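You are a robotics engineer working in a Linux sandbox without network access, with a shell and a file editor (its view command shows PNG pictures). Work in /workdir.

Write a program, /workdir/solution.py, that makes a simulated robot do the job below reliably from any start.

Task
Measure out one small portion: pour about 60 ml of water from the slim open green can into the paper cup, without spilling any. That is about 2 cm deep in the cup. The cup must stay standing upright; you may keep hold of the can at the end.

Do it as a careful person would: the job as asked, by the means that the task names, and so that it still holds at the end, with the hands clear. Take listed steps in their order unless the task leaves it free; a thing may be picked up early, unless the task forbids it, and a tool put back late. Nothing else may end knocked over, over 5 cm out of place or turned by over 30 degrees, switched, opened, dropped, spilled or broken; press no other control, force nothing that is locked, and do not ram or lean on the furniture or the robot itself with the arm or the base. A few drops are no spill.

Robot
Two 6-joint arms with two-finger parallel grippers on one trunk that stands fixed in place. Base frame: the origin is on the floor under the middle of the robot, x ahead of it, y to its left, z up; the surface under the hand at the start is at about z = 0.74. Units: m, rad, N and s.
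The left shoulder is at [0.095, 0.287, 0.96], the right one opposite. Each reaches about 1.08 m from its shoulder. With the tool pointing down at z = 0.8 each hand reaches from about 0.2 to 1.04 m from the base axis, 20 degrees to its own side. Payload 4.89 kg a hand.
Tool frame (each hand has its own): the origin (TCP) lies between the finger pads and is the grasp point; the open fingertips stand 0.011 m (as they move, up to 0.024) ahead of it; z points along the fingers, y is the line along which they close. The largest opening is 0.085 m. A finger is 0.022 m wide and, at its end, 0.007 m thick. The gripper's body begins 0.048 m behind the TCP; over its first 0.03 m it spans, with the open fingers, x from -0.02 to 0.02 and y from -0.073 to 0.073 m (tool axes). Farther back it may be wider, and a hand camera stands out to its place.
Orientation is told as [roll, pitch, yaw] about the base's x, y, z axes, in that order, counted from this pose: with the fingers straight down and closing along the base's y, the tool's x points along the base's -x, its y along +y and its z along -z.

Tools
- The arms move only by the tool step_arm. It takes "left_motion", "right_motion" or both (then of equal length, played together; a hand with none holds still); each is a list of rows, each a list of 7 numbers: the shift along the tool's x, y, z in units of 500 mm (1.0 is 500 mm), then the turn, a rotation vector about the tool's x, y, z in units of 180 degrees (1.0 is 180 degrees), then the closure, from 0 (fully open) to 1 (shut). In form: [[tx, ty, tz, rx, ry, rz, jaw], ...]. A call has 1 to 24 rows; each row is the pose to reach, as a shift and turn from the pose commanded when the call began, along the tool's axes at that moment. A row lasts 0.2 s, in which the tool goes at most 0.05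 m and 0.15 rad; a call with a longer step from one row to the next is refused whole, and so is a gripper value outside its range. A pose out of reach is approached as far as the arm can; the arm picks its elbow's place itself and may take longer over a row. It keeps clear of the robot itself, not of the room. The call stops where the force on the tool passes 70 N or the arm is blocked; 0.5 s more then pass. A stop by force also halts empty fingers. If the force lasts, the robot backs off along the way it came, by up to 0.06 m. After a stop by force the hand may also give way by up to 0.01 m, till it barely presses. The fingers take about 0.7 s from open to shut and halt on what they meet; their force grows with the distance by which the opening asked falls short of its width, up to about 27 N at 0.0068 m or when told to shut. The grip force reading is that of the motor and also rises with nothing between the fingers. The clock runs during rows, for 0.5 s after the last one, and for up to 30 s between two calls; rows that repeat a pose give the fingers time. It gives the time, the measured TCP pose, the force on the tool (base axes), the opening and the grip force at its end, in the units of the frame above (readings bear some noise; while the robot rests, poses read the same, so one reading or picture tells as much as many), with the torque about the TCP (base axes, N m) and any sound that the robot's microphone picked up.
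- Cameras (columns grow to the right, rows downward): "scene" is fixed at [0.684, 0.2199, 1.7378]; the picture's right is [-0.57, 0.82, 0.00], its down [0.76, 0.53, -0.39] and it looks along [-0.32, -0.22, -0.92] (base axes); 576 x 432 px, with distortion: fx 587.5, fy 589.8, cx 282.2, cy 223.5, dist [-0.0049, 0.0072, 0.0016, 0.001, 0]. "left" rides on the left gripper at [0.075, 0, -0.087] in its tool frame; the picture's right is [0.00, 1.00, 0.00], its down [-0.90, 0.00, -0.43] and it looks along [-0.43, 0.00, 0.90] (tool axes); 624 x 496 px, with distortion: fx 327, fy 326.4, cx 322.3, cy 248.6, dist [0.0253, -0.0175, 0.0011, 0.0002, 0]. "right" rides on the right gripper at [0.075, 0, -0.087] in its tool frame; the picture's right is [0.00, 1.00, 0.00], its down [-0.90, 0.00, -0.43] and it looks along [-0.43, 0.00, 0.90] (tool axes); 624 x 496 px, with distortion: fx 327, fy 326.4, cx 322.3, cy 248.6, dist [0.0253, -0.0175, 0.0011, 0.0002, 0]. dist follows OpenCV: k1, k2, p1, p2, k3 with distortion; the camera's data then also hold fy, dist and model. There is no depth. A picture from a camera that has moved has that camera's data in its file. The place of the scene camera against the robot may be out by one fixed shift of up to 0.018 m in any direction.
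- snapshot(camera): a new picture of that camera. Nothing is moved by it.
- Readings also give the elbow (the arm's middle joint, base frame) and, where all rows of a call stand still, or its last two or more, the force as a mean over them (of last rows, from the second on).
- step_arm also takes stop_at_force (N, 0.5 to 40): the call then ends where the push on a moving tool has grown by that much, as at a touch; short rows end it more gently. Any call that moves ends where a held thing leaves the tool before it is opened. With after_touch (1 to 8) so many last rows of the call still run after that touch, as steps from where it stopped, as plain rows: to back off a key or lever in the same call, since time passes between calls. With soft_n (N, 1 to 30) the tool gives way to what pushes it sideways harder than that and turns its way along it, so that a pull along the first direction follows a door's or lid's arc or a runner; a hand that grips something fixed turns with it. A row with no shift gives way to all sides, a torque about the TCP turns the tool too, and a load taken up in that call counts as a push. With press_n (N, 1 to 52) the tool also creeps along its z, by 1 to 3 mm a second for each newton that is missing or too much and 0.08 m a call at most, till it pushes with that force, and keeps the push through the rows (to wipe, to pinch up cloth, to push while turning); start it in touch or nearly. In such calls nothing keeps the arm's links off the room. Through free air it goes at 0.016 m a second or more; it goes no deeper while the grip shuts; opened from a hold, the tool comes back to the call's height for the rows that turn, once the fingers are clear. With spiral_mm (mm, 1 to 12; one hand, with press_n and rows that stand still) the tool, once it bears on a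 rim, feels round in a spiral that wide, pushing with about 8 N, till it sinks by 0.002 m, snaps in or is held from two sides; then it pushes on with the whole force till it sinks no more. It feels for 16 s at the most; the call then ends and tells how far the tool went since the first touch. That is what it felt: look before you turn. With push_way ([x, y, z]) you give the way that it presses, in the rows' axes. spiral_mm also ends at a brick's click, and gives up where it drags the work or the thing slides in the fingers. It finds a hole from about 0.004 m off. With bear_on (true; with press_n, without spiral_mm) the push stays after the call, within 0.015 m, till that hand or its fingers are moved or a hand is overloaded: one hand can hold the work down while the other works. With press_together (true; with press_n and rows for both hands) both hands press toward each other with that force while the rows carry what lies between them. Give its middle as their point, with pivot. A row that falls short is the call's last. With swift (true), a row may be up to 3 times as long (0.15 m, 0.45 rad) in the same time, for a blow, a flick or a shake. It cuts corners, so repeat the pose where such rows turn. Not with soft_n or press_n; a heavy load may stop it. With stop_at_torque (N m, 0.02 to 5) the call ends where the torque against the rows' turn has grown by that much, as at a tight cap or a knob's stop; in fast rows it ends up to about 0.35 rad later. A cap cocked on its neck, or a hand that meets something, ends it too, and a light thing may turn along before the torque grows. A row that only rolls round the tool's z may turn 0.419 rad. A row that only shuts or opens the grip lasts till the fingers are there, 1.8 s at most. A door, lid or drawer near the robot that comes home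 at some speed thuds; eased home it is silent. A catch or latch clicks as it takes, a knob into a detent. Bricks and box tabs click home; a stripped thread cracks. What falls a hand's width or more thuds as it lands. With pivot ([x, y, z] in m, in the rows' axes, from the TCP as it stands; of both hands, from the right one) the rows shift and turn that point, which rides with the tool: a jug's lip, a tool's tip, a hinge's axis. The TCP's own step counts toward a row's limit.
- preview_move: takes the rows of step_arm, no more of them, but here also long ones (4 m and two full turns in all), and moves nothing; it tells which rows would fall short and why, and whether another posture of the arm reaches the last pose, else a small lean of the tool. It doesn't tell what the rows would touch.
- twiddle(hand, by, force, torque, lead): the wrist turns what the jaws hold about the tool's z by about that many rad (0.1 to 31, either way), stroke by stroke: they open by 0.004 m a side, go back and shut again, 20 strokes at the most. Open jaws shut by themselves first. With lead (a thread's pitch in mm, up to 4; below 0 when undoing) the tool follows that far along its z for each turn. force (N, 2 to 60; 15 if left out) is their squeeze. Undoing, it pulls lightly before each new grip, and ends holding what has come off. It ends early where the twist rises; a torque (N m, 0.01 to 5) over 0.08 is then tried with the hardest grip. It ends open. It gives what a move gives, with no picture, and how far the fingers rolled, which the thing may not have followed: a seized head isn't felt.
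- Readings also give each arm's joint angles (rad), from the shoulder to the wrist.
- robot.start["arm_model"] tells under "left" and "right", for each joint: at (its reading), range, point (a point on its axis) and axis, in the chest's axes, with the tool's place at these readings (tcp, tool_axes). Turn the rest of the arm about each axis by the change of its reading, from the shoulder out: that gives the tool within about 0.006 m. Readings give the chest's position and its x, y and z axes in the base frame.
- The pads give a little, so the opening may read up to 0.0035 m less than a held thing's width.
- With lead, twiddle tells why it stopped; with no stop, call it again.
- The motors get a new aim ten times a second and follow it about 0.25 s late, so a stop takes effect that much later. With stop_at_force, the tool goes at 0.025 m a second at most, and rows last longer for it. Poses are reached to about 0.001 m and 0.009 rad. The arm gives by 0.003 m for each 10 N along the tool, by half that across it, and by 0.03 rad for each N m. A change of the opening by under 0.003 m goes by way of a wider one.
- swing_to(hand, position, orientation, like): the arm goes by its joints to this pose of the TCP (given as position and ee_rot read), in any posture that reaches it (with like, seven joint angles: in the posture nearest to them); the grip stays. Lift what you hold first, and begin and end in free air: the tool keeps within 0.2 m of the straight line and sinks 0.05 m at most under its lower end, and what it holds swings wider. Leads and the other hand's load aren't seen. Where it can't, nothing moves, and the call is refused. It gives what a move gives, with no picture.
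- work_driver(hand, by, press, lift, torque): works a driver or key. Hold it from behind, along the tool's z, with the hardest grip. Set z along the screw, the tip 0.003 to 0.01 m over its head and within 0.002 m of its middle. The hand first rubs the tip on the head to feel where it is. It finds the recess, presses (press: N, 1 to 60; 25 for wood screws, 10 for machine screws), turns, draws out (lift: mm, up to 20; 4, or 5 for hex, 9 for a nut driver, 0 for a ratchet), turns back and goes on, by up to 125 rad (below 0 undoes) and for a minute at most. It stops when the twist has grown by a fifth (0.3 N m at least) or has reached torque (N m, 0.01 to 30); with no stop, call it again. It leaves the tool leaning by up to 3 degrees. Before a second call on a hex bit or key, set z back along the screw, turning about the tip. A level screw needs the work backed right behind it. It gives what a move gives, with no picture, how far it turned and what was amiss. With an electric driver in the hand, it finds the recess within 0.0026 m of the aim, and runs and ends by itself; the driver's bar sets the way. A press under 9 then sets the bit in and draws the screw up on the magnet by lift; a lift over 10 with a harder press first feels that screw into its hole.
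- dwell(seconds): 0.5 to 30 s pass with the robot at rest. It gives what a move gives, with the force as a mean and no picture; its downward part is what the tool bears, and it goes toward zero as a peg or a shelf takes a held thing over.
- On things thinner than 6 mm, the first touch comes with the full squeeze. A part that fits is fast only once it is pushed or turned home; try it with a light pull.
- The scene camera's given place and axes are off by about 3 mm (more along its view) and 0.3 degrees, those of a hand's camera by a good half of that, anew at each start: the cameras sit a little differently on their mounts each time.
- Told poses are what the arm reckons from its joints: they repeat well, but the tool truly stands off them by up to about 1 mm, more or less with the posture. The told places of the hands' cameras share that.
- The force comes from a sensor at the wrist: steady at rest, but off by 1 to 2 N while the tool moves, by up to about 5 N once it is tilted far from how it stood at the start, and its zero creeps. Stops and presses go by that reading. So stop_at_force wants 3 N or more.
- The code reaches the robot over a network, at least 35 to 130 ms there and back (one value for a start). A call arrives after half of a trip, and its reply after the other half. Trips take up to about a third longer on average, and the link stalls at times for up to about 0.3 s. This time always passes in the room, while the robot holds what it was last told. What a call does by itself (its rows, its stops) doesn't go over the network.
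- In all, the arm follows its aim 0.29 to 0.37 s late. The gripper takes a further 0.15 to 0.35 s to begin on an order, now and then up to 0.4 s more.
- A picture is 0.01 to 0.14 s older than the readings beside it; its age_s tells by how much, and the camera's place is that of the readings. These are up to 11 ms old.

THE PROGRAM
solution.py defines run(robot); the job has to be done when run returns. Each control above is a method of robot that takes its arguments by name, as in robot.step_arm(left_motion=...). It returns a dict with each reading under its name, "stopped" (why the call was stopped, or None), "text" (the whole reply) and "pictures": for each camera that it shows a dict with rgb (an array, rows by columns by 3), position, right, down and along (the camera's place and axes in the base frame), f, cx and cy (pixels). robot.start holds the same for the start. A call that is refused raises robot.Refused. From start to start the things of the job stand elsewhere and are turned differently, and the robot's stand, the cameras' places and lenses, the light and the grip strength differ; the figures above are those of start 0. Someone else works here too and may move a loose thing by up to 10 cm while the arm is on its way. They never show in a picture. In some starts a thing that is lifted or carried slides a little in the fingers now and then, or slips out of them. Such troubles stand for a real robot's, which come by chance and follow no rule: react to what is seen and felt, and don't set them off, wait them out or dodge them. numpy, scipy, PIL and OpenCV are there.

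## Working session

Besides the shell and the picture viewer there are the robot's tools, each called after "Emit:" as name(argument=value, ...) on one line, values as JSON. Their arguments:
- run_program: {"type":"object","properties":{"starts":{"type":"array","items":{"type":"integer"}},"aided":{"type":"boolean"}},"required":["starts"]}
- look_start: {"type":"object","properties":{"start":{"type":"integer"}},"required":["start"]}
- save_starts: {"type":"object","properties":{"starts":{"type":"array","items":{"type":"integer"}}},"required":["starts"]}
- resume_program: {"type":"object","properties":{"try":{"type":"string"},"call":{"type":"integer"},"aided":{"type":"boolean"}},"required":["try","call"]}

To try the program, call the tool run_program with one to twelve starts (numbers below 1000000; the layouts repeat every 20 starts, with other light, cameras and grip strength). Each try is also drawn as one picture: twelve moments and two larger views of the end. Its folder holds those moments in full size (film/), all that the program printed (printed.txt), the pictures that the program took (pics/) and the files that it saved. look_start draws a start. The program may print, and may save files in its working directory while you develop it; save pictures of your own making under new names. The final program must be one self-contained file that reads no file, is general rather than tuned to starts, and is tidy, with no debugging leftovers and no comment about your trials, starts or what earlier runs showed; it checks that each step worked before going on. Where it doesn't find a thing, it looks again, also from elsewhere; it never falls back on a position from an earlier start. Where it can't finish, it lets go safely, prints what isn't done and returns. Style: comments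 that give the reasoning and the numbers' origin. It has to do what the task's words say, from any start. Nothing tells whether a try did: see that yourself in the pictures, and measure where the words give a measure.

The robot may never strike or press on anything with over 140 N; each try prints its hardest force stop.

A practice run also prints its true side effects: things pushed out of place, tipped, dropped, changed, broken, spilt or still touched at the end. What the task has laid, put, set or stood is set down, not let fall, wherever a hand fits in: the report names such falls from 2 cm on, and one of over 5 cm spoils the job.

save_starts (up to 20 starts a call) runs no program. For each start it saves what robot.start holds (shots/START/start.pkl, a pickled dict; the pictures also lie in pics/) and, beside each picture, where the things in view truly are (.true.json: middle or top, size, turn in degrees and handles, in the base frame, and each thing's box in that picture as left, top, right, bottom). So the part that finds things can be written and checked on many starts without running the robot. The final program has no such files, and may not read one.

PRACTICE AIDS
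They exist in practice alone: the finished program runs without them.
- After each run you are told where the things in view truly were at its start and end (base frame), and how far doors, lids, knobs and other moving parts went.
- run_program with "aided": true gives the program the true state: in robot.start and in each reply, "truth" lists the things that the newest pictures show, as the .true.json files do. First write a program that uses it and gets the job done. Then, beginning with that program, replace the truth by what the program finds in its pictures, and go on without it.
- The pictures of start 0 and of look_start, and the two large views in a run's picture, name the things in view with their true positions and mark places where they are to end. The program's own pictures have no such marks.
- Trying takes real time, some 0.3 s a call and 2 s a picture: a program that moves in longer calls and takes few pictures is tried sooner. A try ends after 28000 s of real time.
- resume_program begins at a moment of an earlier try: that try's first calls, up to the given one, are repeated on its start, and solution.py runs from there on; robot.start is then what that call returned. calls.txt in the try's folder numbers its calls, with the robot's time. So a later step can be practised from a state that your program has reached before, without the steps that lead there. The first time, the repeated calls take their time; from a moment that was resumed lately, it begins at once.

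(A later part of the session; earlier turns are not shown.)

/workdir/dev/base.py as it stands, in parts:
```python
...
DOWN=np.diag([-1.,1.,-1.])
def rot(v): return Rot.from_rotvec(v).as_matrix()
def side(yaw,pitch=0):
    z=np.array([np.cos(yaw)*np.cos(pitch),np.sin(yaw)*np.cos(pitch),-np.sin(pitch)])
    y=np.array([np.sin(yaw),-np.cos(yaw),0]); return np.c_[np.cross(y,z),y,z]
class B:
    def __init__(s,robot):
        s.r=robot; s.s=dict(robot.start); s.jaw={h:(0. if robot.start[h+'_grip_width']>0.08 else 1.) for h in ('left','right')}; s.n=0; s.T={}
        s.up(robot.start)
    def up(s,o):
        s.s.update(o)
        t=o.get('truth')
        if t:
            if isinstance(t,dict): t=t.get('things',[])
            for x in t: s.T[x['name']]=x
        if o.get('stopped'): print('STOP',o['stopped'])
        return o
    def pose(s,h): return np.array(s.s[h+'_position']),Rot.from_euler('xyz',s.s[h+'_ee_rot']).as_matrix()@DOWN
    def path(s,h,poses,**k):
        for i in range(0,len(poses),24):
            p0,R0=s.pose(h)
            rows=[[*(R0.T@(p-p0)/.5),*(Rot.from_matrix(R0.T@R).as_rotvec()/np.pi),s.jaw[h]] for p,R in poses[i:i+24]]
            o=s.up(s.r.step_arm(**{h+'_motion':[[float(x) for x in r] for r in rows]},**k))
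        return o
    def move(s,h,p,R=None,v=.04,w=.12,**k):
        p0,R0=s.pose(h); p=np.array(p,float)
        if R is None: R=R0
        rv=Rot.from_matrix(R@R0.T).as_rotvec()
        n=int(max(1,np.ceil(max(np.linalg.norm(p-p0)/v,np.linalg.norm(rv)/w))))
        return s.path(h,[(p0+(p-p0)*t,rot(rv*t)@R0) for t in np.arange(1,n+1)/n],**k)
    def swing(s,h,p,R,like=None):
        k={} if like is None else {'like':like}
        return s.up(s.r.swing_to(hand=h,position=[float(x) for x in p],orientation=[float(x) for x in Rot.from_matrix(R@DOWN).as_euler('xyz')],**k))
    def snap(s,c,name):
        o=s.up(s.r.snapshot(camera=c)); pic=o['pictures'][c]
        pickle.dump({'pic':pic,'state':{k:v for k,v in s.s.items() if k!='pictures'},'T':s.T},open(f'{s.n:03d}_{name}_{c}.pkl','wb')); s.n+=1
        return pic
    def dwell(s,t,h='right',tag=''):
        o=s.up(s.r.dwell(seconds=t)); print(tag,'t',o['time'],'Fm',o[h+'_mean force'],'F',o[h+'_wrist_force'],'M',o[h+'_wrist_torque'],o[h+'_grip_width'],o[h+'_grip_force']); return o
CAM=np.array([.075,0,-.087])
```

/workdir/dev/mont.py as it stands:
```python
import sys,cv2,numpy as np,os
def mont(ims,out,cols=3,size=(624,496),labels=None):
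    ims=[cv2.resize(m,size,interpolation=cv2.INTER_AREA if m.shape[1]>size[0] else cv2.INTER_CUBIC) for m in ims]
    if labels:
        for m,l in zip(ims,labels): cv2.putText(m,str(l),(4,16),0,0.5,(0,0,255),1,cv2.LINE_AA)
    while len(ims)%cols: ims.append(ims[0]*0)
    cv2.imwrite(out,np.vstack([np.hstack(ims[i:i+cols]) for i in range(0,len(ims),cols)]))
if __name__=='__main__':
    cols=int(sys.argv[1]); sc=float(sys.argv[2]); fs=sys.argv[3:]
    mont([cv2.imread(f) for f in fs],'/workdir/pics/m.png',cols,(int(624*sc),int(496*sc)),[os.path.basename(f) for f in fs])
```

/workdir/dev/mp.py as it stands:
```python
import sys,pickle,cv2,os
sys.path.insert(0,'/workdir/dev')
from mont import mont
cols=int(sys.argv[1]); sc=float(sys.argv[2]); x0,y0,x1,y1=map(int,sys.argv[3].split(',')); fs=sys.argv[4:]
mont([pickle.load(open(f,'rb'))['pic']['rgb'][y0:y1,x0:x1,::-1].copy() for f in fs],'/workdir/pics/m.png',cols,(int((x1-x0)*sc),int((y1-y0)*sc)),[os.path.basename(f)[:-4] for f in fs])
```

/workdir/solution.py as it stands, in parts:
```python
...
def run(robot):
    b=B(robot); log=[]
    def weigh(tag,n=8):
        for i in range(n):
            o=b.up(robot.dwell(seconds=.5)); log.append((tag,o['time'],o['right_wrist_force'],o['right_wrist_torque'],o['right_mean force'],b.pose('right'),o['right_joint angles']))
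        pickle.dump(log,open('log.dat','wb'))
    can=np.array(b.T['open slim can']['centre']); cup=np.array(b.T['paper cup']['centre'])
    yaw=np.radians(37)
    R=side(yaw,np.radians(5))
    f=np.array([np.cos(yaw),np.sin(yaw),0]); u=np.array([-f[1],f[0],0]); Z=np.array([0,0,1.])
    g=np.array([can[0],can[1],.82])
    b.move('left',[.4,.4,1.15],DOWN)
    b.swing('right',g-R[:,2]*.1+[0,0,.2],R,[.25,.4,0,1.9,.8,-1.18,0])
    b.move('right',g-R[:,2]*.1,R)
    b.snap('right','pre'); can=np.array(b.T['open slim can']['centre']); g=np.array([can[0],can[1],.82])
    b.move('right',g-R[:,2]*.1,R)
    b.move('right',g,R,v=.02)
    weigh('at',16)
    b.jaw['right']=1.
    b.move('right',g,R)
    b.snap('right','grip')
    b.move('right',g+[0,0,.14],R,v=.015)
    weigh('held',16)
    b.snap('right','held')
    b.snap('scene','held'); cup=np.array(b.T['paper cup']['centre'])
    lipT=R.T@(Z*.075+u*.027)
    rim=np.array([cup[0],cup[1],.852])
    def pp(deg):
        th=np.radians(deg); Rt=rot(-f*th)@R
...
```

View /workdir/pics/m.png

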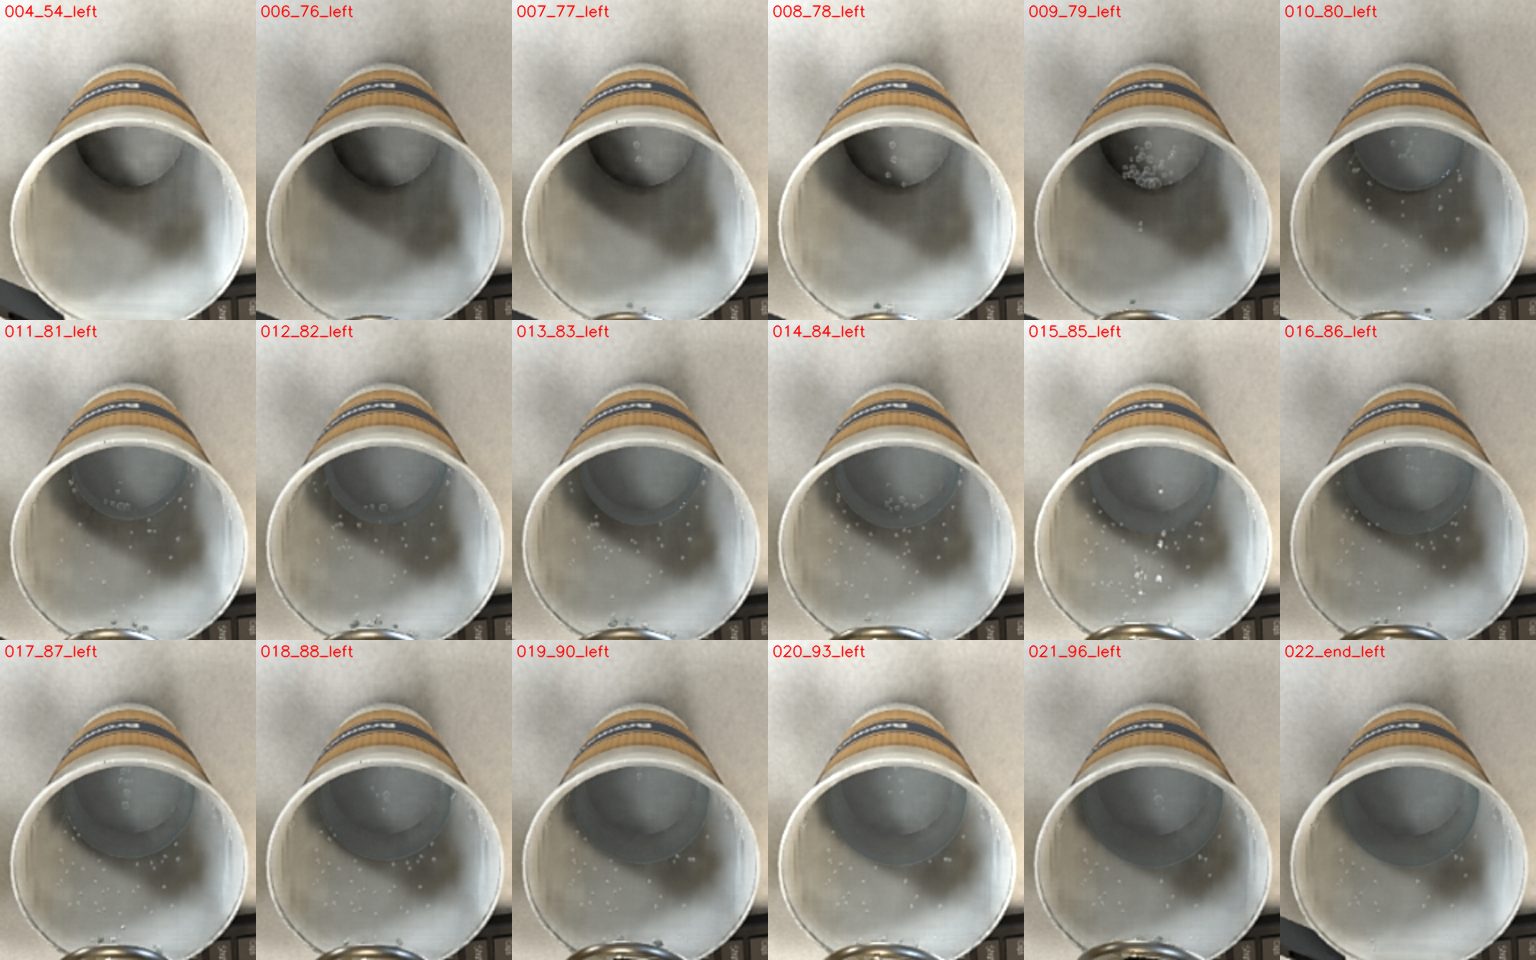

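View /workdir/runs/004_start1/film.png

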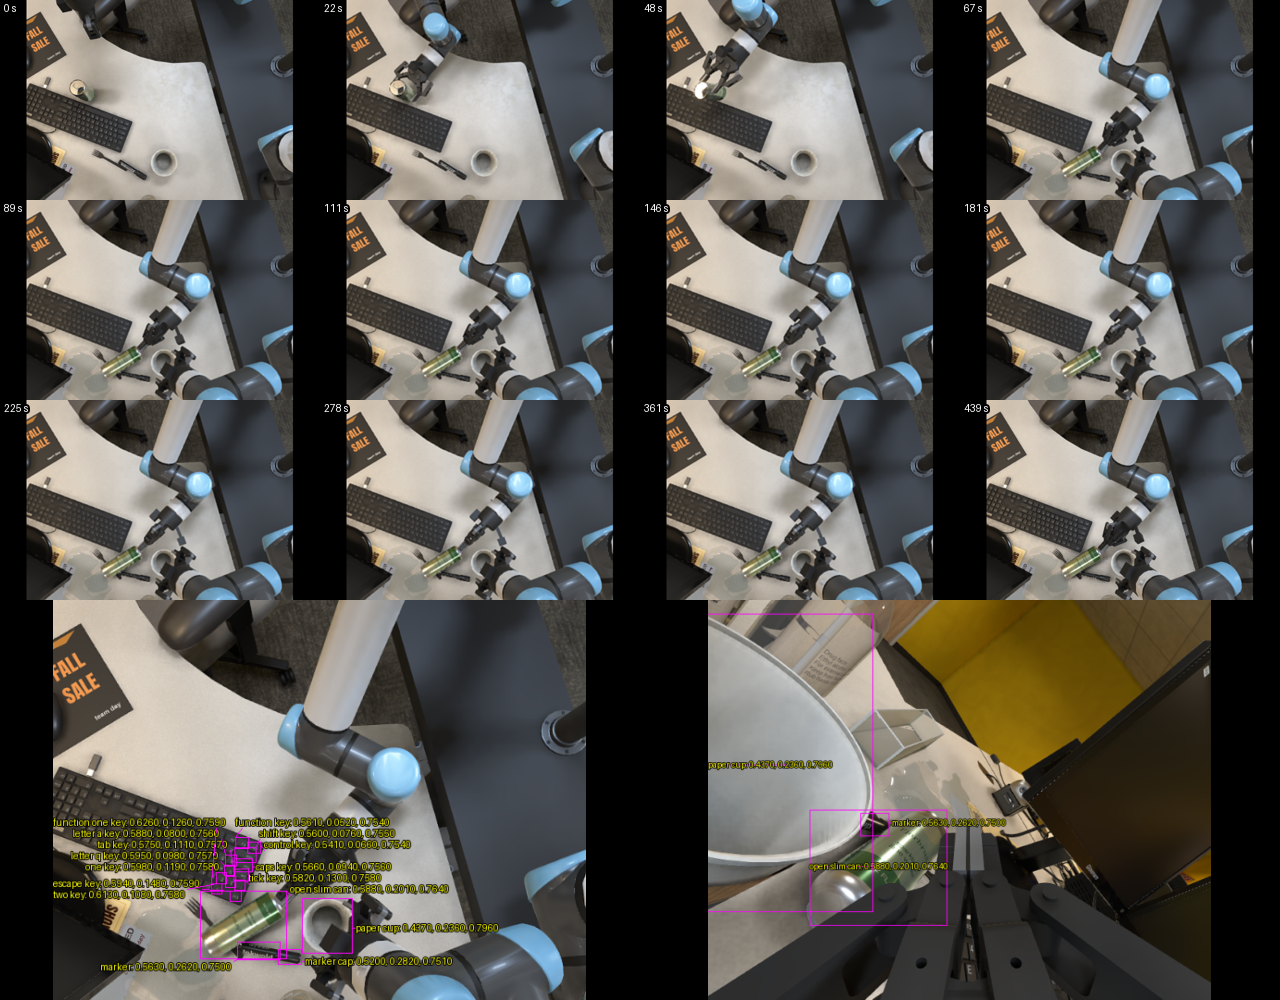

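```bash
cd /workdir; cat > dev/an2.py <<'E'
import pickle,glob,numpy as np,sys
import matplotlib; matplotlib.use('Agg'); import matplotlib.pyplot as plt
np.set_printoptions(precision=4,suppress=True,linewidth=160)
fig,ax=plt.subplots(4,1,figsize=(14,11))
for k,s in enumerate((0,1,7,13)):
    L=pickle.load(open(f'runs/004_start{s}/log.dat','rb'))
    tags=[l[0] for l in L]; t=np.array([l[1] for l in L]); F=np.array([l[2] for l in L]); M=np.array([l[3] for l in L]); Fm=np.array([l[4] for l in L]); z=np.array([l[5][1][:,2] for l in L])
    u=np.cross([0,0,1],z); u/=np.linalg.norm(u,axis=1)[:,None]
    a=(np.cross(z,F)*u).sum(1); m=(M*u).sum(1)
    same=np.array([tags[i]==tags[i+1] for i in range(len(L)-1)])
    print(s,'lever within',np.polyfit(np.diff(a)[same],np.diff(m)[same],1)[0],'yaw-channel',np.polyfit(np.cross(z,F)[40:,2],M[40:,2],1))
    for lev in (.142,):
        w=(m+lev*a)/lev*102
        print('sd',np.std(np.diff(w)[same])/1.414)
        ax[k].plot(t,w,'.',ms=3)
        ut=list(dict.fromkeys(tags)); tt=[t[[x==g for x in tags]].mean() for g in ut]; ww=[w[[x==g for x in tags]].mean() for g in ut]
        ax[k].plot(tt,ww,'o-')
        for g,x,y in zip(ut,tt,ww): ax[k].text(x,y+12,str(g))
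        print([(g,round(float(x))) for g,x in zip(ut,ww)])
    ax[k].grid()
plt.tight_layout();plt.savefig('pics/p.png',dpi=80)
E
python3 dev/an2.py
```

```text
Traceback (most recent call last):
  File "/workdir/dev/an2.py", line 2, in <module>
    import matplotlib; matplotlib.use('Agg'); import matplotlib.pyplot as plt
    ^^^^^^^^^^^^^^^^^
ModuleNotFoundError: No module named 'matplotlib'
```

View /workdir/pics/p.png

```text
The path /workdir/pics/p.png does not exist. Please provide a valid path.
```

```bash
cd /workdir; sed -i '/matplotlib/d;/plt\./d;/ax\[k\]/d' dev/an2.py; sed -i "s/print(\[(g,round(float(x))) for g,x in zip(ut,ww)\])/print(' '.join(f'{g}:{x:.0f}' for g,x in zip(ut,ww))); print(np.round(w[16:32]))/" dev/an2.py; python3 dev/an2.py
```

```text
0 lever within -0.132956075709559 yaw-channel [-0.1392 -0.0422]
sd 5.1679429104035135
at:-21 held:100 54:117 60:113 65:118 70:114 74:105 76:108 77:115 78:117 79:100 80:102 81:95 82:82 83:65 84:56 85:43 86:40 87:31 88:23 90:16 93:6 96:-3 -85:1 -80:1 -76:5 -70:2 -60:-4 -54:-8
[100. 107. 101.  95. 101.  98. 100.  98.  92. 102. 110. 103.  93. 100. 103. 105.]
1 lever within -0.13299781843851818 yaw-channel [-0.1402 -0.0182]
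sd 4.171500212606352
at:-35 held:105 54:-35 60:-36 65:-35 70:-32 74:-33 76:-33 77:-38 78:-33 79:-30 80:-38 81:-39 82:-40 83:-48 84:-51 85:-47 86:-41 87:-35 88:-39 90:-42 93:-42 96:-45 -85:-50 -80:-46 -76:-43 -70:-44 -60:-41 -54:-38
[ 99. 103. 103. 104. 103. 104. 105. 105. 103. 110. 105. 109. 105.  99. 109. 113.]
7 lever within -0.13242093676941827 yaw-channel [-0.1411  0.0232]
sd 4.281440866928528
at:-79 held:46 54:52 60:58 65:56 70:54 74:52 76:48 77:64 78:42 79:65 80:56 81:41 82:22 83:18 84:7 85:-18 86:-4 87:-28 88:-33 90:-46 93:-58 96:-60 -85:-65 -80:-59 -76:-53 -70:-46 -60:-54 -54:-58
[46. 41. 44. 49. 38. 42. 56. 45. 51. 45. 49. 41. 47. 50. 46. 40.]
13 lever within -0.1357197070510435 yaw-channel [-0.1306 -0.0812]
sd 6.103877569246341
at:-51 held:76 54:70 60:78 65:79 70:79 74:74 76:72 77:75 78:77 79:63 80:48 81:36 82:35 83:31 84:20 85:11 86:-2 87:-6 88:-14 90:-21 93:-34 96:-45 -85:-35 -80:-27 -76:-34 -70:-33 -60:-39 -54:-45
[72. 76. 77. 72. 91. 83. 83. 69. 76. 72. 76. 72. 76. 73. 76. 74.]
```

```bash
cd /workdir; cat > dev/cam.py <<'E'
import numpy as np, cv2, pickle
np.set_printoptions(precision=4,suppress=True,linewidth=170)
def project(pic,P):
    d=np.asarray(P)-pic['position']; z=d@pic['along']; x=d@pic['right']/z; y=d@pic['down']/z
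    k1,k2,p1,p2,k3=pic['dist']; r2=x*x+y*y; k=1+r2*(k1+r2*(k2+r2*k3))
    return np.stack([pic['f']*(x*k+2*p1*x*y+p2*(r2+2*x*x))+pic['cx'],pic['fy']*(y*k+p1*(r2+2*y*y)+2*p2*x*y)+pic['cy']],-1)
def sample(pic,P,img=None):
    uv=project(pic,P).astype(np.float32)
    return cv2.remap((pic['rgb'] if img is None else img).astype(np.float32),uv[...,0],uv[...,1],cv2.INTER_CUBIC)
def ortho(pic,c,z,half,res):
    a=np.arange(-half,half+res/2,res); X,Y=np.meshgrid(c[0]+a,c[1]+a,indexing='ij')
    return sample(pic,np.stack([X,Y,X*0+z],-1))
def load(f): return pickle.load(open(f,'rb'))
def save(f,a): cv2.imwrite(f,np.clip(a,0,255).astype(np.uint8)[...,::-1] if a.ndim==3 else np.clip(a,0,255).astype(np.uint8))
E
cat > dev/an3.py <<'E'
from cam import *
a=load('../runs/002_start0/002_cup_left.pkl'); b=load('../runs/004_start7/004_54_left.pkl'); c=load('../runs/002_start0/001_can_right.pkl');d=load('../runs/002_start0/003_pre_right.pkl')
ims=[]
for x,n,z,rs in [(a,'paper cup',.851,[.045]),(b,'paper cup',.851,[.045]),(c,'open slim can',.895,[.027]),(a,'paper cup',.746,[.03]),(b,'paper cup',.746,[.03]),(d,'open slim can',.895,[.027])]:
    o=np.ascontiguousarray(ortho(x['pic'],x['T'][n]['centre'],z,.05,.0002))
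    for r in rs:
        for t in np.arange(0,6.28,.1): cv2.circle(o,(int(250+r*5000*np.cos(t)),int(250+r*5000*np.sin(t))),1,(255,0,0),-1)
    ims.append(o)
save('../pics/m.png',np.vstack([np.hstack(ims[:3]),np.hstack(ims[3:])]))
E
cd dev; python3 an3.py
```

```text
(no output)
```

View /workdir/pics/m.png

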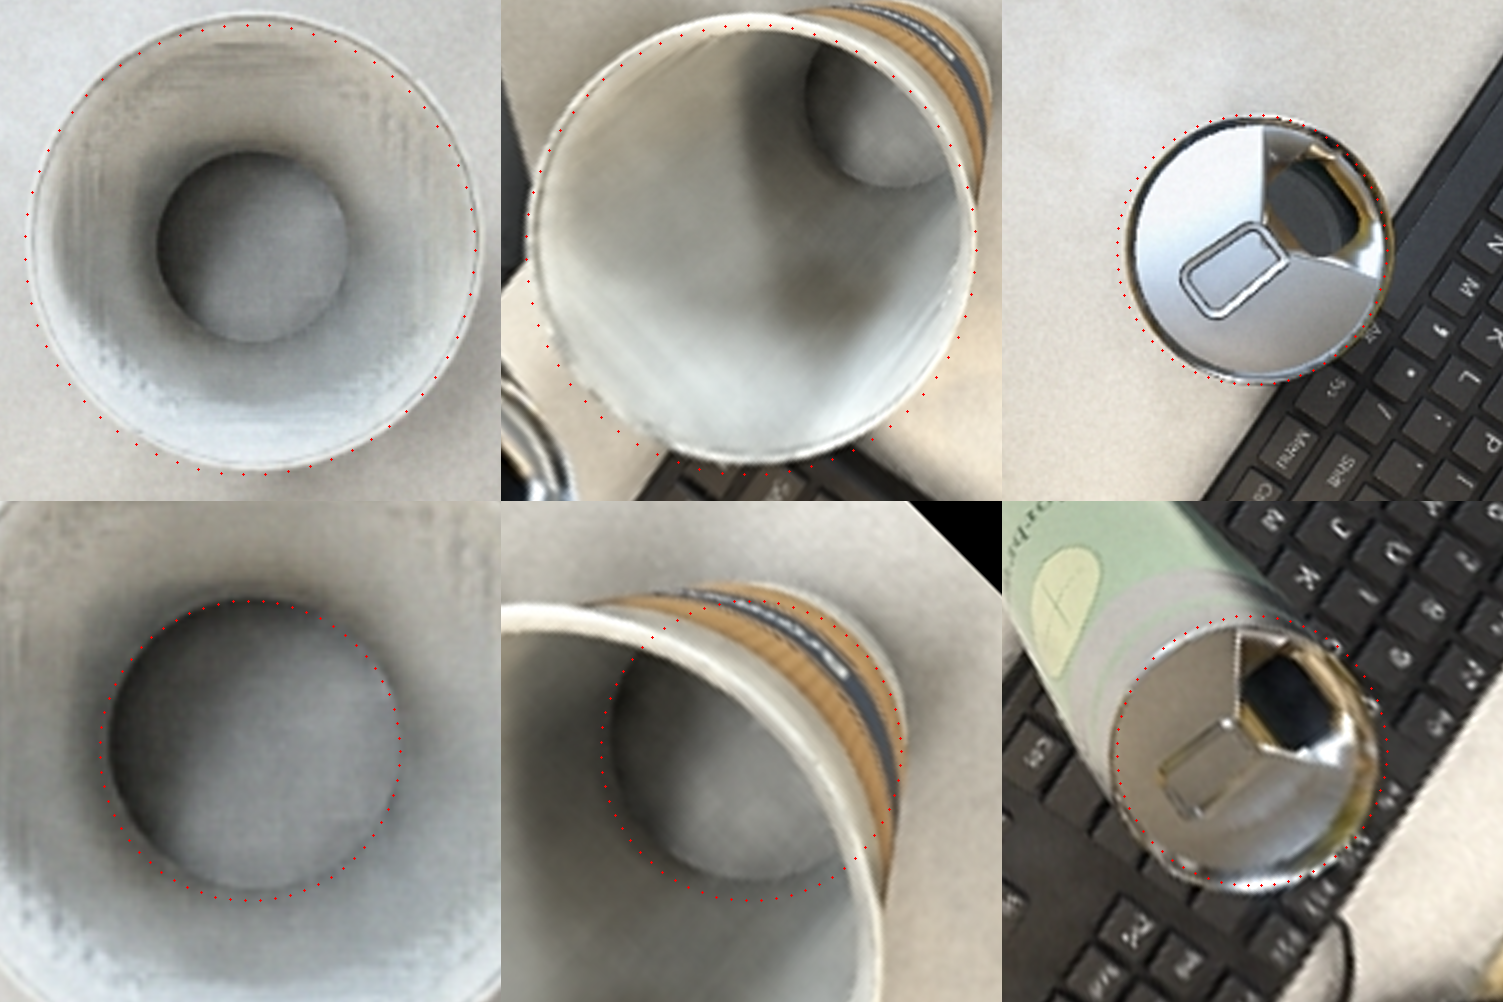

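```bash
cd /workdir/dev; cat > an4.py <<'E'
from cam import *
import glob
from scipy.ndimage import gaussian_filter1d as g1
fs=sorted(glob.glob('../runs/004_start7/*left.pkl'))
c=np.array([.432-.0028,.166+.0006]); hs=np.arange(-.012,.05,.00025); an=np.radians(-45+np.arange(-60,61,1.))
H,A=np.meshgrid(hs,an,indexing='ij'); r=.029+H*(.0425-.029)/.105
P=np.stack([c[0]+r*np.cos(A),c[1]+r*np.sin(A),.746+H],-1)
U=[sample(load(f)['pic'],P) for f in fs]
rows=[[],[],[]]
for f,u in zip(fs,U):
    d=np.log(u)-np.log(U[1]); ch=d[...,2]-d[...,0]; l=d.mean(-1); l-=np.median(l[-20:])
    rows[0].append(u[::-1]*1.5); rows[1].append(np.dstack([128+ch[::-1]*700]*3)); rows[2].append(np.dstack([128+l[::-1]*500]*3))
    a=-g1(np.median(ch,1),3,order=1); b=-g1(np.median(l,1),3,order=1)
    print(f[-16:],'%.1f %.4f | %.1f %.4f'%(hs[a.argmax()]*1e3,a.max(),hs[b.argmax()]*1e3,b.max()))
save('../pics/m.png',np.vstack([np.hstack(r[3:15]) for r in rows]))
E
python3 an4.py
```

```text
/004_54_left.pkl -0.5 0.0007 | 0.0 0.0029
/006_76_left.pkl -12.0 -0.0000 | -12.0 -0.0000
/007_77_left.pkl 20.8 0.0009 | 11.5 0.0012
/008_78_left.pkl 10.8 0.0005 | 11.5 0.0014
/009_79_left.pkl -6.7 0.0007 | -7.7 0.0038
/010_80_left.pkl 3.8 0.0085 | 3.5 0.0489
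/011_81_left.pkl 11.5 0.0084 | -0.2 0.0269
/012_82_left.pkl 15.8 0.0079 | 0.3 0.0236
/013_83_left.pkl 16.5 0.0081 | 0.8 0.0184
/014_84_left.pkl 19.8 0.0083 | 0.3 0.0255
/015_85_left.pkl 24.0 0.0074 | 0.8 0.0183
/016_86_left.pkl 24.5 0.0081 | 0.5 0.0210
/017_87_left.pkl 28.0 0.0081 | 0.5 0.0237
/018_88_left.pkl 29.5 0.0088 | 0.3 0.0231
/019_90_left.pkl 32.0 0.0083 | 0.8 0.0231
/020_93_left.pkl 34.0 0.0080 | 0.5 0.0231
/021_96_left.pkl 35.3 0.0081 | 0.5 0.0230
022_end_left.pkl 34.8 0.0082 | 0.5 0.0259
```

View /workdir/pics/m.png

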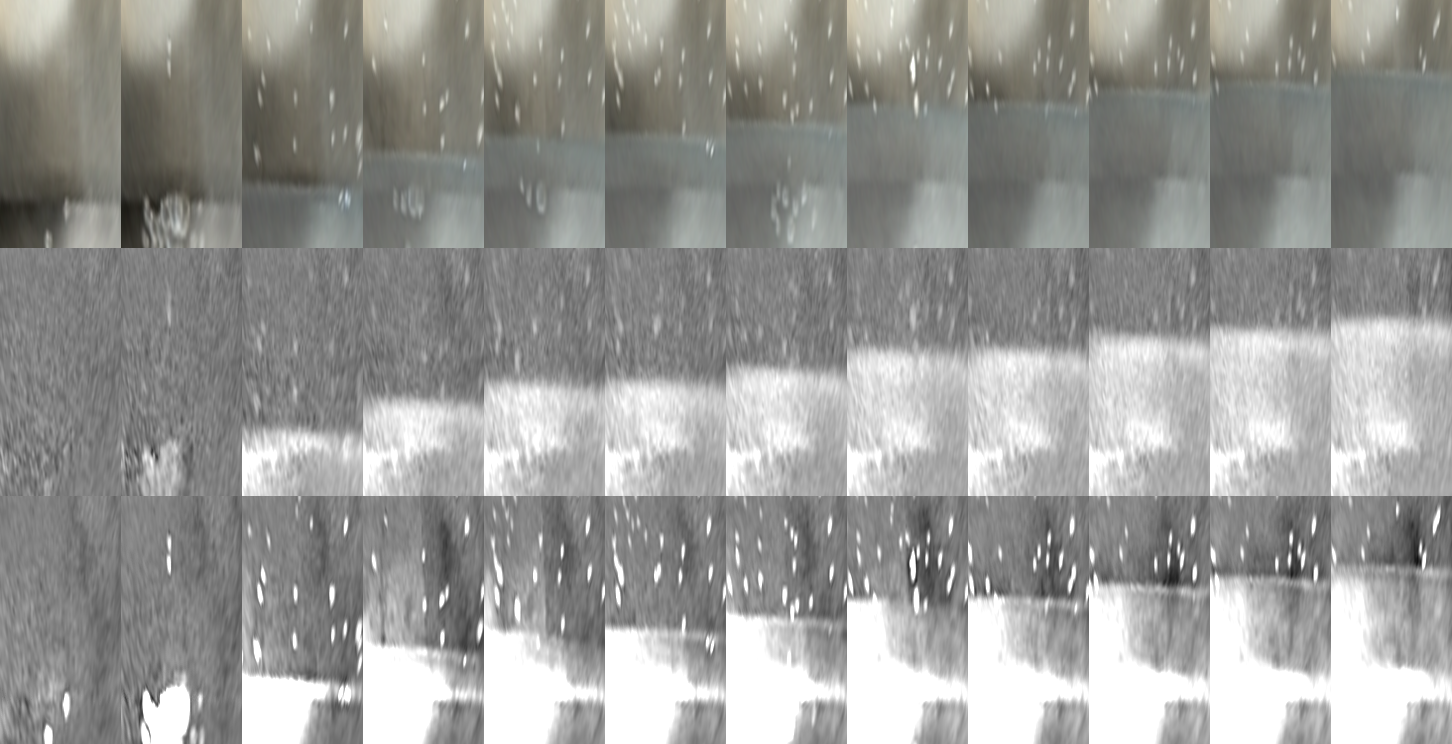

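```bash
cd /workdir; python3 - <<'E'
s=open('dev/base.py').read()
s=s.replace("s.n=0; s.T={}","s.n=0; s.T={}; s.log=[]; s.tag='start'")
s=s.replace("        if o.get('stopped'): print","        s.log.append((s.tag,{k:v for k,v in s.s.items() if k not in('pictures','text','truth','arm_model')},{k:s.T.get(k) for k in ('open slim can','paper cup')})); pickle.dump(s.log,open('log.dat','wb'))\n        if o.get('stopped'): print")
s=s.replace("    def swing(","""    def preview(s,h,poses):
        p0,R0=s.pose(h)
        rows=[[*(R0.T@(p-p0)/.5),*(Rot.from_matrix(R0.T@R).as_rotvec()/np.pi),s.jaw[h]] for p,R in poses]
        return s.r.preview_move(**{h+'_motion':[[float(x) for x in r] for r in rows]})
    def swing(""")
s+='''
Z=np.array([0,0,1.])
def hor(a): return np.array([np.cos(a),np.sin(a),0])
def watch(cup,az,spin):
    lean=np.radians(24); off=np.radians(5.5)
    ray=-hor(az)*np.sin(lean)-Z*np.cos(lean)
    R=rot(ray*spin)@rot(Z*(az+np.pi))@rot([0,off-lean,0])@DOWN
    low=min((R@(np.array([0,y,z])-CAM))[2] for y,z in ((-.05,.011),(.05,.011)))
    aim=np.array([cup[0],cup[1],.796])
    cam=aim-ray*(.98-low-aim[2])/np.cos(lean)
    return cam-R@CAM,R
'''
open('dev/base.py','w').write(s)
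E
cat dev/base.py > solution.py; cat >> solution.py <<'E'
def run(robot):
    b=B(robot)
    C=lambda:np.array(b.T['open slim can']['centre'])*[1,1,0]
    U=lambda:np.array(b.T['paper cup']['centre'])*[1,1,0]
    yaw=np.radians(37); f=hor(yaw); u=np.cross(Z,f)
    b.tag='park'; b.move('left',[.45,.40,1.15],DOWN)
    b.tag='swing'; R1=side(np.radians(30),np.radians(35))
    b.swing('right',C()+Z*1.12-hor(np.radians(30))*.11-R1@CAM,R1,[.25,.3,0,1.7,1.1,-1.2,0]); b.snap('right','lid1'); b.snap('scene','lid1')
    b.tag='watch'
    cands=sorted([(abs(d)+abs(s)*.4,d,s) for d in range(-90,91,30) for s in range(-135,181,45)])
    for _,d,s in cands:
        p,Rw=watch(U(),np.radians(127+d),np.radians(s))
        o=b.preview('left',[(p+Z*.05,Rw),(p,Rw)])
        if d==0 and s==0: print({k:v for k,v in o.items() if k!='truth'})
        if 'short' not in o['text'] or 'no row' in o['text'].lower(): break
    print('watch',d,s)
    b.move('left',p+Z*.05,Rw); b.move('left',p,Rw); b.snap('left','cup')
    b.tag='lid2'; R2=side(yaw,np.radians(15))
    b.move('right',C()+Z*1.05-f*.15-R2@CAM,R2); b.snap('right','lid2')
    R=side(yaw,np.radians(5)); g=C()+Z*.82
    b.tag='pre'; b.move('right',g-f*.09+Z*.12,R); b.move('right',g-f*.09,R); b.snap('right','pre')
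    g=C()+Z*.82; b.move('right',g-f*.09,R)
    b.tag='in'; b.move('right',g+f*.003,R,v=.02); b.snap('right','in')
    b.tag='grip'; b.jaw['right']=1-.0515/.085
    b.move('right',g+f*.003,R); b.dwell(.5,tag='grip'); b.snap('right','grip')
    b.tag='lift1'; b.move('right',g+[0,0,.015],R,v=.005); b.snap('right','lift1')
    b.tag='lift2'; b.move('right',g+[0,0,.14],R,v=.015); b.snap('right','lift2')
    b.snap('left','cup2'); rim=U()+Z*.852
    for y2 in np.radians(np.arange(37,90,3)):
        f=hor(y2); u=np.cross(Z,f)
        if (rim-u*.09-f*.2)[0]>.22: break
    R=side(y2,np.radians(5)); lipT=R.T@(Z*.075+u*.027)
    def pp(deg,back=0):
        th=np.radians(deg); Rt=rot(-f*th)@R
        t2=np.clip(th,np.radians(45),np.radians(85))
        lip=rim-u*(.012+back)+Z*(.03/np.tan(t2)+.014/np.sin(t2))
        return lip-Rt@lipT,Rt
    b.tag='carry'; b.move('right',rim*[1,1,0]-u*.19+Z*.94,R,v=.02); b.snap('right','carry')
    b.tag='tilt'; b.move('right',*pp(60,.09),v=.015,w=.06); b.snap('right','tilt'); b.snap('left','tilt')
    rim=U()+Z*.852
    b.tag='over'; b.move('right',*pp(60),v=.015,w=.06); b.snap('right','60'); b.snap('left','60')
    last=60
    for d in [70,76,79,80,81,82,83,84,85]:
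        b.tag=str(d)
        b.path('right',[pp(x) for x in np.linspace(last,d,5)[1:]]); last=d
        b.up(robot.dwell(seconds=3))
        if d>=76: b.snap('left',str(d))
        if d in (76,81,85): b.snap('right',str(d))
    b.tag='back'; b.path('right',[pp(x) for x in np.linspace(last,60,8)[1:]])
    b.move('right',*pp(60,.09),v=.015,w=.06)
    b.move('right',rim*[1,1,0]-u*.19+Z*.94,R,v=.02)
    b.snap('left','end');b.snap('right','end')
E
```

```text
(no output)
```

Emit:
run_program(starts=[1,14], aided=true)

```text
start 1: the program ran to its end; ended at 86 s after 66 calls; force stops 0; side effects: spilled 26 ml or g; spilled 26 ml, and the words allow no drop; something was spilt; picture: runs/005_start1/film.png
truly, at the start (base frame, m): open slim can middle [0.664, -0.08, 0.817], turned -143.0 degrees; paper cup middle [0.437, 0.236, 0.796], turned -170.0 degrees; back sanitizer bottle pump middle [0.529, 0.37, 0.942], slid to -0.0 (shut 0.0, open 0.013); front sanitizer bottle pump middle [0.5, 0.461, 0.95], slid to -0.0 (shut 0.0, open 0.013); back sanitizer bottle middle [0.533, 0.371, 0.831], turned -160.0 degrees; front sanitizer bottle middle [0.497, 0.459, 0.835], turned 172.0 degrees; space key middle [0.639, -0.001, 0.754], slid to 0.0 (shut 0.0, open 0.003); second alt key middle [0.698, -0.041, 0.754], slid to 0.0 (shut 0.0, open 0.003); system key middle [0.718, -0.055, 0.754], slid to 0.0 (shut 0.0, open 0.003); alt key middle [0.58, 0.039, 0.754], slid to 0.0 (shut 0.0, open 0.003); letter n key middle [0.664, 0.005, 0.755], slid to 0.0 (shut 0.0, open 0.003); letter b key middle [0.648, 0.016, 0.755], slid to 0.0 (shut 0.0, open 0.003); letter m key middle [0.679, -0.006, 0.755], slid to 0.0 (shut 0.0, open 0.003); letter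 v key middle [0.632, 0.026, 0.755], slid to 0.0 (shut 0.0, open 0.003); comma key middle [0.695, -0.016, 0.755], slid to 0.0 (shut 0.0, open 0.003); letter c key middle [0.617, 0.037, 0.755], slid to 0.0 (shut 0.0, open 0.003)
truly, at the end (base frame, m): open slim can middle [0.556, 0.09, 0.855], turned -143.0 degrees; paper cup middle [0.437, 0.236, 0.796], turned -170.0 degrees; back sanitizer bottle pump middle [0.529, 0.37, 0.942], slid to -0.0 (shut 0.0, open 0.013); caps key middle [0.566, 0.094, 0.756], slid to 0.0 (shut 0.0, open 0.003); shift key middle [0.56, 0.076, 0.755], slid to 0.0 (shut 0.0, open 0.003); tab key middle [0.575, 0.111, 0.757], slid to 0.0 (shut 0.0, open 0.003); control key middle [0.541, 0.066, 0.754], slid to 0.0 (shut 0.0, open 0.003); letter q key middle [0.595, 0.098, 0.757], slid to 0.0 (shut 0.0, open 0.003); tick key middle [0.582, 0.13, 0.758], slid to 0.0 (shut 0.0, open 0.003); one key middle [0.598, 0.119, 0.758], slid to 0.0 (shut 0.0, open 0.003); letter w key middle [0.61, 0.087, 0.757], slid to 0.0 (shut 0.0, open 0.003); two key middle [0.613, 0.108, 0.758], slid to 0.0 (shut 0.0, open 0.003); alt key middle [0.58, 0.039, 0.754], slid to 0.0 (shut 0.0, open 0.003); escape key middle [0.594, 0.148, 0.759], slid to 0.0 (shut 0.0, open 0.003); letter e key middle [0.626, 0.077, 0.757], slid to 0.0 (shut 0.0, open 0.003); letter d key middle [0.619, 0.058, 0.756], slid to 0.0 (shut 0.0, open 0.003)
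truly, parts that move: back sanitizer bottle pump slides from 0 (shut) to 13 (open) mm: -0 at the start, -0 to -0 on the way, -0 at the end; front sanitizer bottle pump slides from 0 (shut) to 13 (open) mm: -0 at the start, -0 to -0 on the way, -0 at the end; space key slides from 0 (shut) to 3 (open) mm: 0 at the start, 0 to 0 on the way, 0 at the end; second alt key slides from 0 (shut) to 3 (open) mm: 0 at the start, 0 to 0 on the way, 0 at the end; system key slides from 0 (shut) to 3 (open) mm: 0 at the start, 0 to 0 on the way, 0 at the end; alt key slides from 0 (shut) to 3 (open) mm: 0 at the start, 0 to 0 on the way, 0 at the end; letter n key slides from 0 (shut) to 3 (open) mm: 0 at the start, 0 to 0 on the way, 0 at the end; letter b key slides from 0 (shut) to 3 (open) mm: 0 at the start, 0 to 0 on the way, 0 at the end
{'stopped': None, 'text': 'every row is in reach', 'every row is in reach': '', 'pictures': {}}
watch 0 0
grip t 18.9 Fm [-1.98, -2.91, 1.33] F [-2.0, -2.9, 1.4] M [-0.11, 0.07, 0.17] 0.0532 6.7

start 14: the program ran to its end; ended at 90 s after 70 calls; force stops 0; side effects: none; picture: runs/005_start14/film.png
truly, at the start (base frame, m): open slim can middle [0.664, -0.03, 0.817], turned -143.0 degrees; paper cup middle [0.236, 0.267, 0.796], turned -135.0 degrees; back sanitizer bottle pump middle [0.529, 0.42, 0.942], slid to -0.0 (shut 0.0, open 0.013); front sanitizer bottle pump middle [0.5, 0.511, 0.95], slid to -0.0 (shut 0.0, open 0.013); back sanitizer bottle middle [0.533, 0.421, 0.831], turned -160.0 degrees; front sanitizer bottle middle [0.497, 0.509, 0.835], turned 172.0 degrees; marker cap middle [0.53, 0.319, 0.75], turned 46.0 degrees; marker middle [0.564, 0.285, 0.749], turned 46.0 degrees; escape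 key middle [0.594, 0.198, 0.759], slid to 0.0 (shut 0.0, open 0.003); tick key middle [0.582, 0.18, 0.758], slid to 0.0 (shut 0.0, open 0.003); tab key middle [0.575, 0.161, 0.757], slid to 0.0 (shut 0.0, open 0.003); one key middle [0.598, 0.169, 0.758], slid to 0.0 (shut 0.0, open 0.003); plastic fork middle [0.636, 0.238, 0.744], turned 138.0 degrees; function one key middle [0.626, 0.176, 0.759], slid to 0.0 (shut 0.0, open 0.003); caps key middle [0.566, 0.144, 0.756], slid to 0.0 (shut 0.0, open 0.003); two key middle [0.613, 0.158, 0.758], slid to 0.0 (shut 0.0, open 0.003)
truly, at the end (base frame, m): open slim can middle [0.406, 0.182, 0.937], turned -116.0 degrees; paper cup middle [0.236, 0.267, 0.796], turned -135.0 degrees; control key middle [0.541, 0.116, 0.754], slid to 0.0 (shut 0.0, open 0.003); caps key middle [0.566, 0.144, 0.756], slid to 0.0 (shut 0.0, open 0.003); shift key middle [0.56, 0.126, 0.755], slid to 0.0 (shut 0.0, open 0.003); tab key middle [0.575, 0.161, 0.757], slid to 0.0 (shut 0.0, open 0.003); tick key middle [0.582, 0.18, 0.758], slid to 0.0 (shut 0.0, open 0.003); function key middle [0.561, 0.102, 0.754], slid to 0.0 (shut 0.0, open 0.003); escape key middle [0.594, 0.198, 0.759], slid to 0.0 (shut 0.0, open 0.003); marker cap middle [0.53, 0.319, 0.75], turned 46.0 degrees; letter a key middle [0.588, 0.13, 0.756], slid to 0.0 (shut 0.0, open 0.003); one key middle [0.598, 0.169, 0.758], slid to 0.0 (shut 0.0, open 0.003); letter q key middle [0.595, 0.148, 0.757], slid to 0.0 (shut 0.0, open 0.003); back sanitizer bottle pump middle [0.529, 0.42, 0.942], slid to -0.0 (shut 0.0, open 0.013); marker middle [0.564, 0.285, 0.749], turned 46.0 degrees; letter z key middle [0.585, 0.109, 0.755], slid to 0.0 (shut 0.0, open 0.003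)
truly, parts that move: back sanitizer bottle pump slides from 0 (shut) to 13 (open) mm: -0 at the start, -0 to -0 on the way, -0 at the end; front sanitizer bottle pump slides from 0 (shut) to 13 (open) mm: -0 at the start, -0 to -0 on the way, -0 at the end; escape key slides from 0 (shut) to 3 (open) mm: 0 at the start, 0 to 0 on the way, 0 at the end; tick key slides from 0 (shut) to 3 (open) mm: 0 at the start, 0 to 0 on the way, 0 at the end; tab key slides from 0 (shut) to 3 (open) mm: 0 at the start, 0 to 0 on the way, 0 at the end; one key slides from 0 (shut) to 3 (open) mm: 0 at the start, 0 to 0 on the way, 0 at the end; function one key slides from 0 (shut) to 3 (open) mm: 0 at the start, 0 to 0 on the way, 0 at the end; caps key slides from 0 (shut) to 3 (open) mm: 0 at the start, 0 to 0 on the way, 0 at the end
{'stopped': None, 'text': "left hand would fall short: row 2 (row 2: the arm would meet the robot's body; short by 0.026 m and 0.0 rad; no clear posture reaches the last pose from here; it does with the tool turned by [0.035, 0.244, -0.052] rad about the base axes)", 'left hand would fall short': "row 2 (row 2: the arm would meet the robot's body; short by 0.026 m and 0.0 rad; no clear posture reaches the last pose from here; it does with the tool turned by [0.035, 0.244, -0.052] rad about the base axes)", 'pictures': {}}
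watch 30 0
grip t 20.0 Fm [-2.5, 1.2, 3.16] F [-2.6, 1.4, 3.3] M [-0.27, 0.31, -0.34] 0.0533 5.6
```

```bash
cd /workdir/dev; cat > slip.py <<'E'
import sys,pickle,numpy as np
from scipy.spatial.transform import Rotation as Rot
np.set_printoptions(precision=0,suppress=True,linewidth=170)
for d in sys.argv[1:]:
    L=pickle.load(open(d+'/log.dat','rb')); print(d); last=None; lc=None; held=False
    for i,(tag,s,T) in enumerate(L):
        c=T['open slim can'];u=T['paper cup']; held|=tag=='grip'
        R=Rot.from_euler('xyz',s['right_ee_rot']).as_matrix()@np.diag([-1,1,-1])
        v=R.T@(np.array(c['centre'])-s['right_position'])*1e3 if held else np.array(c['centre'])*1e3
        if last is None or np.abs(v-last).max()>2.5 or np.abs(np.array(u['centre'])-lc).max()>.002 or i==len(L)-1:
            print('  ',i,tag,s['time'],v,'tilt',c['tilt'],'yaw',c['yaw'],'w',s['right_grip_width'],s['right_grip_force'],'cup',u['centre'][:2]); last=v; lc=u['centre']
E
python3 slip.py ../runs/005_start*; cd ../runs/005_start1; python3 /workdir/dev/mp.py 4 .62 0,0,624,496 *right.pkl *end_left.pkl
```

```text
../runs/005_start1
   0 start 0.0 [664. -80. 817.] tilt 0 yaw -143.0 w 0.0851 0.1 cup [0.437, 0.236]
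   16 grip 17.9 [-2. -0. -3.] tilt 0 yaw -143.0 w 0.0532 6.3 cup [0.437, 0.236]
   21 lift2 23.1 [-76.  -1.  15.] tilt 1 yaw -139.0 w 0.0529 4.6 cup [0.437, 0.236]
   26 tilt 30.5 [-76.  -5.   6.] tilt 57 yaw -148.0 w 0.0529 4.9 cup [0.437, 0.236]
   62 back 83.5 [-79.  -8.   7.] tilt 54 yaw -147.0 w 0.0529 4.8 cup [0.437, 0.236]
   63 back 86.0 [-84.  -2.  15.] tilt 1 yaw -143.0 w 0.0521 2.6 cup [0.437, 0.236]
   65 back 86.0 [-84.  -2.  15.] tilt 1 yaw -143.0 w 0.0521 2.6 cup [0.437, 0.236]
../runs/005_start14
   0 start 0.0 [664. -30. 817.] tilt 0 yaw -143.0 w 0.0853 0.0 cup [0.236, 0.267]
   16 grip 18.9 [-4.  0. -3.] tilt 0 yaw -143.0 w 0.0533 5.8 cup [0.236, 0.267]
   65 back 90.0 [-3.  0. -3.] tilt 0 yaw -116.0 w 0.0533 5.2 cup [0.236, 0.267]
```

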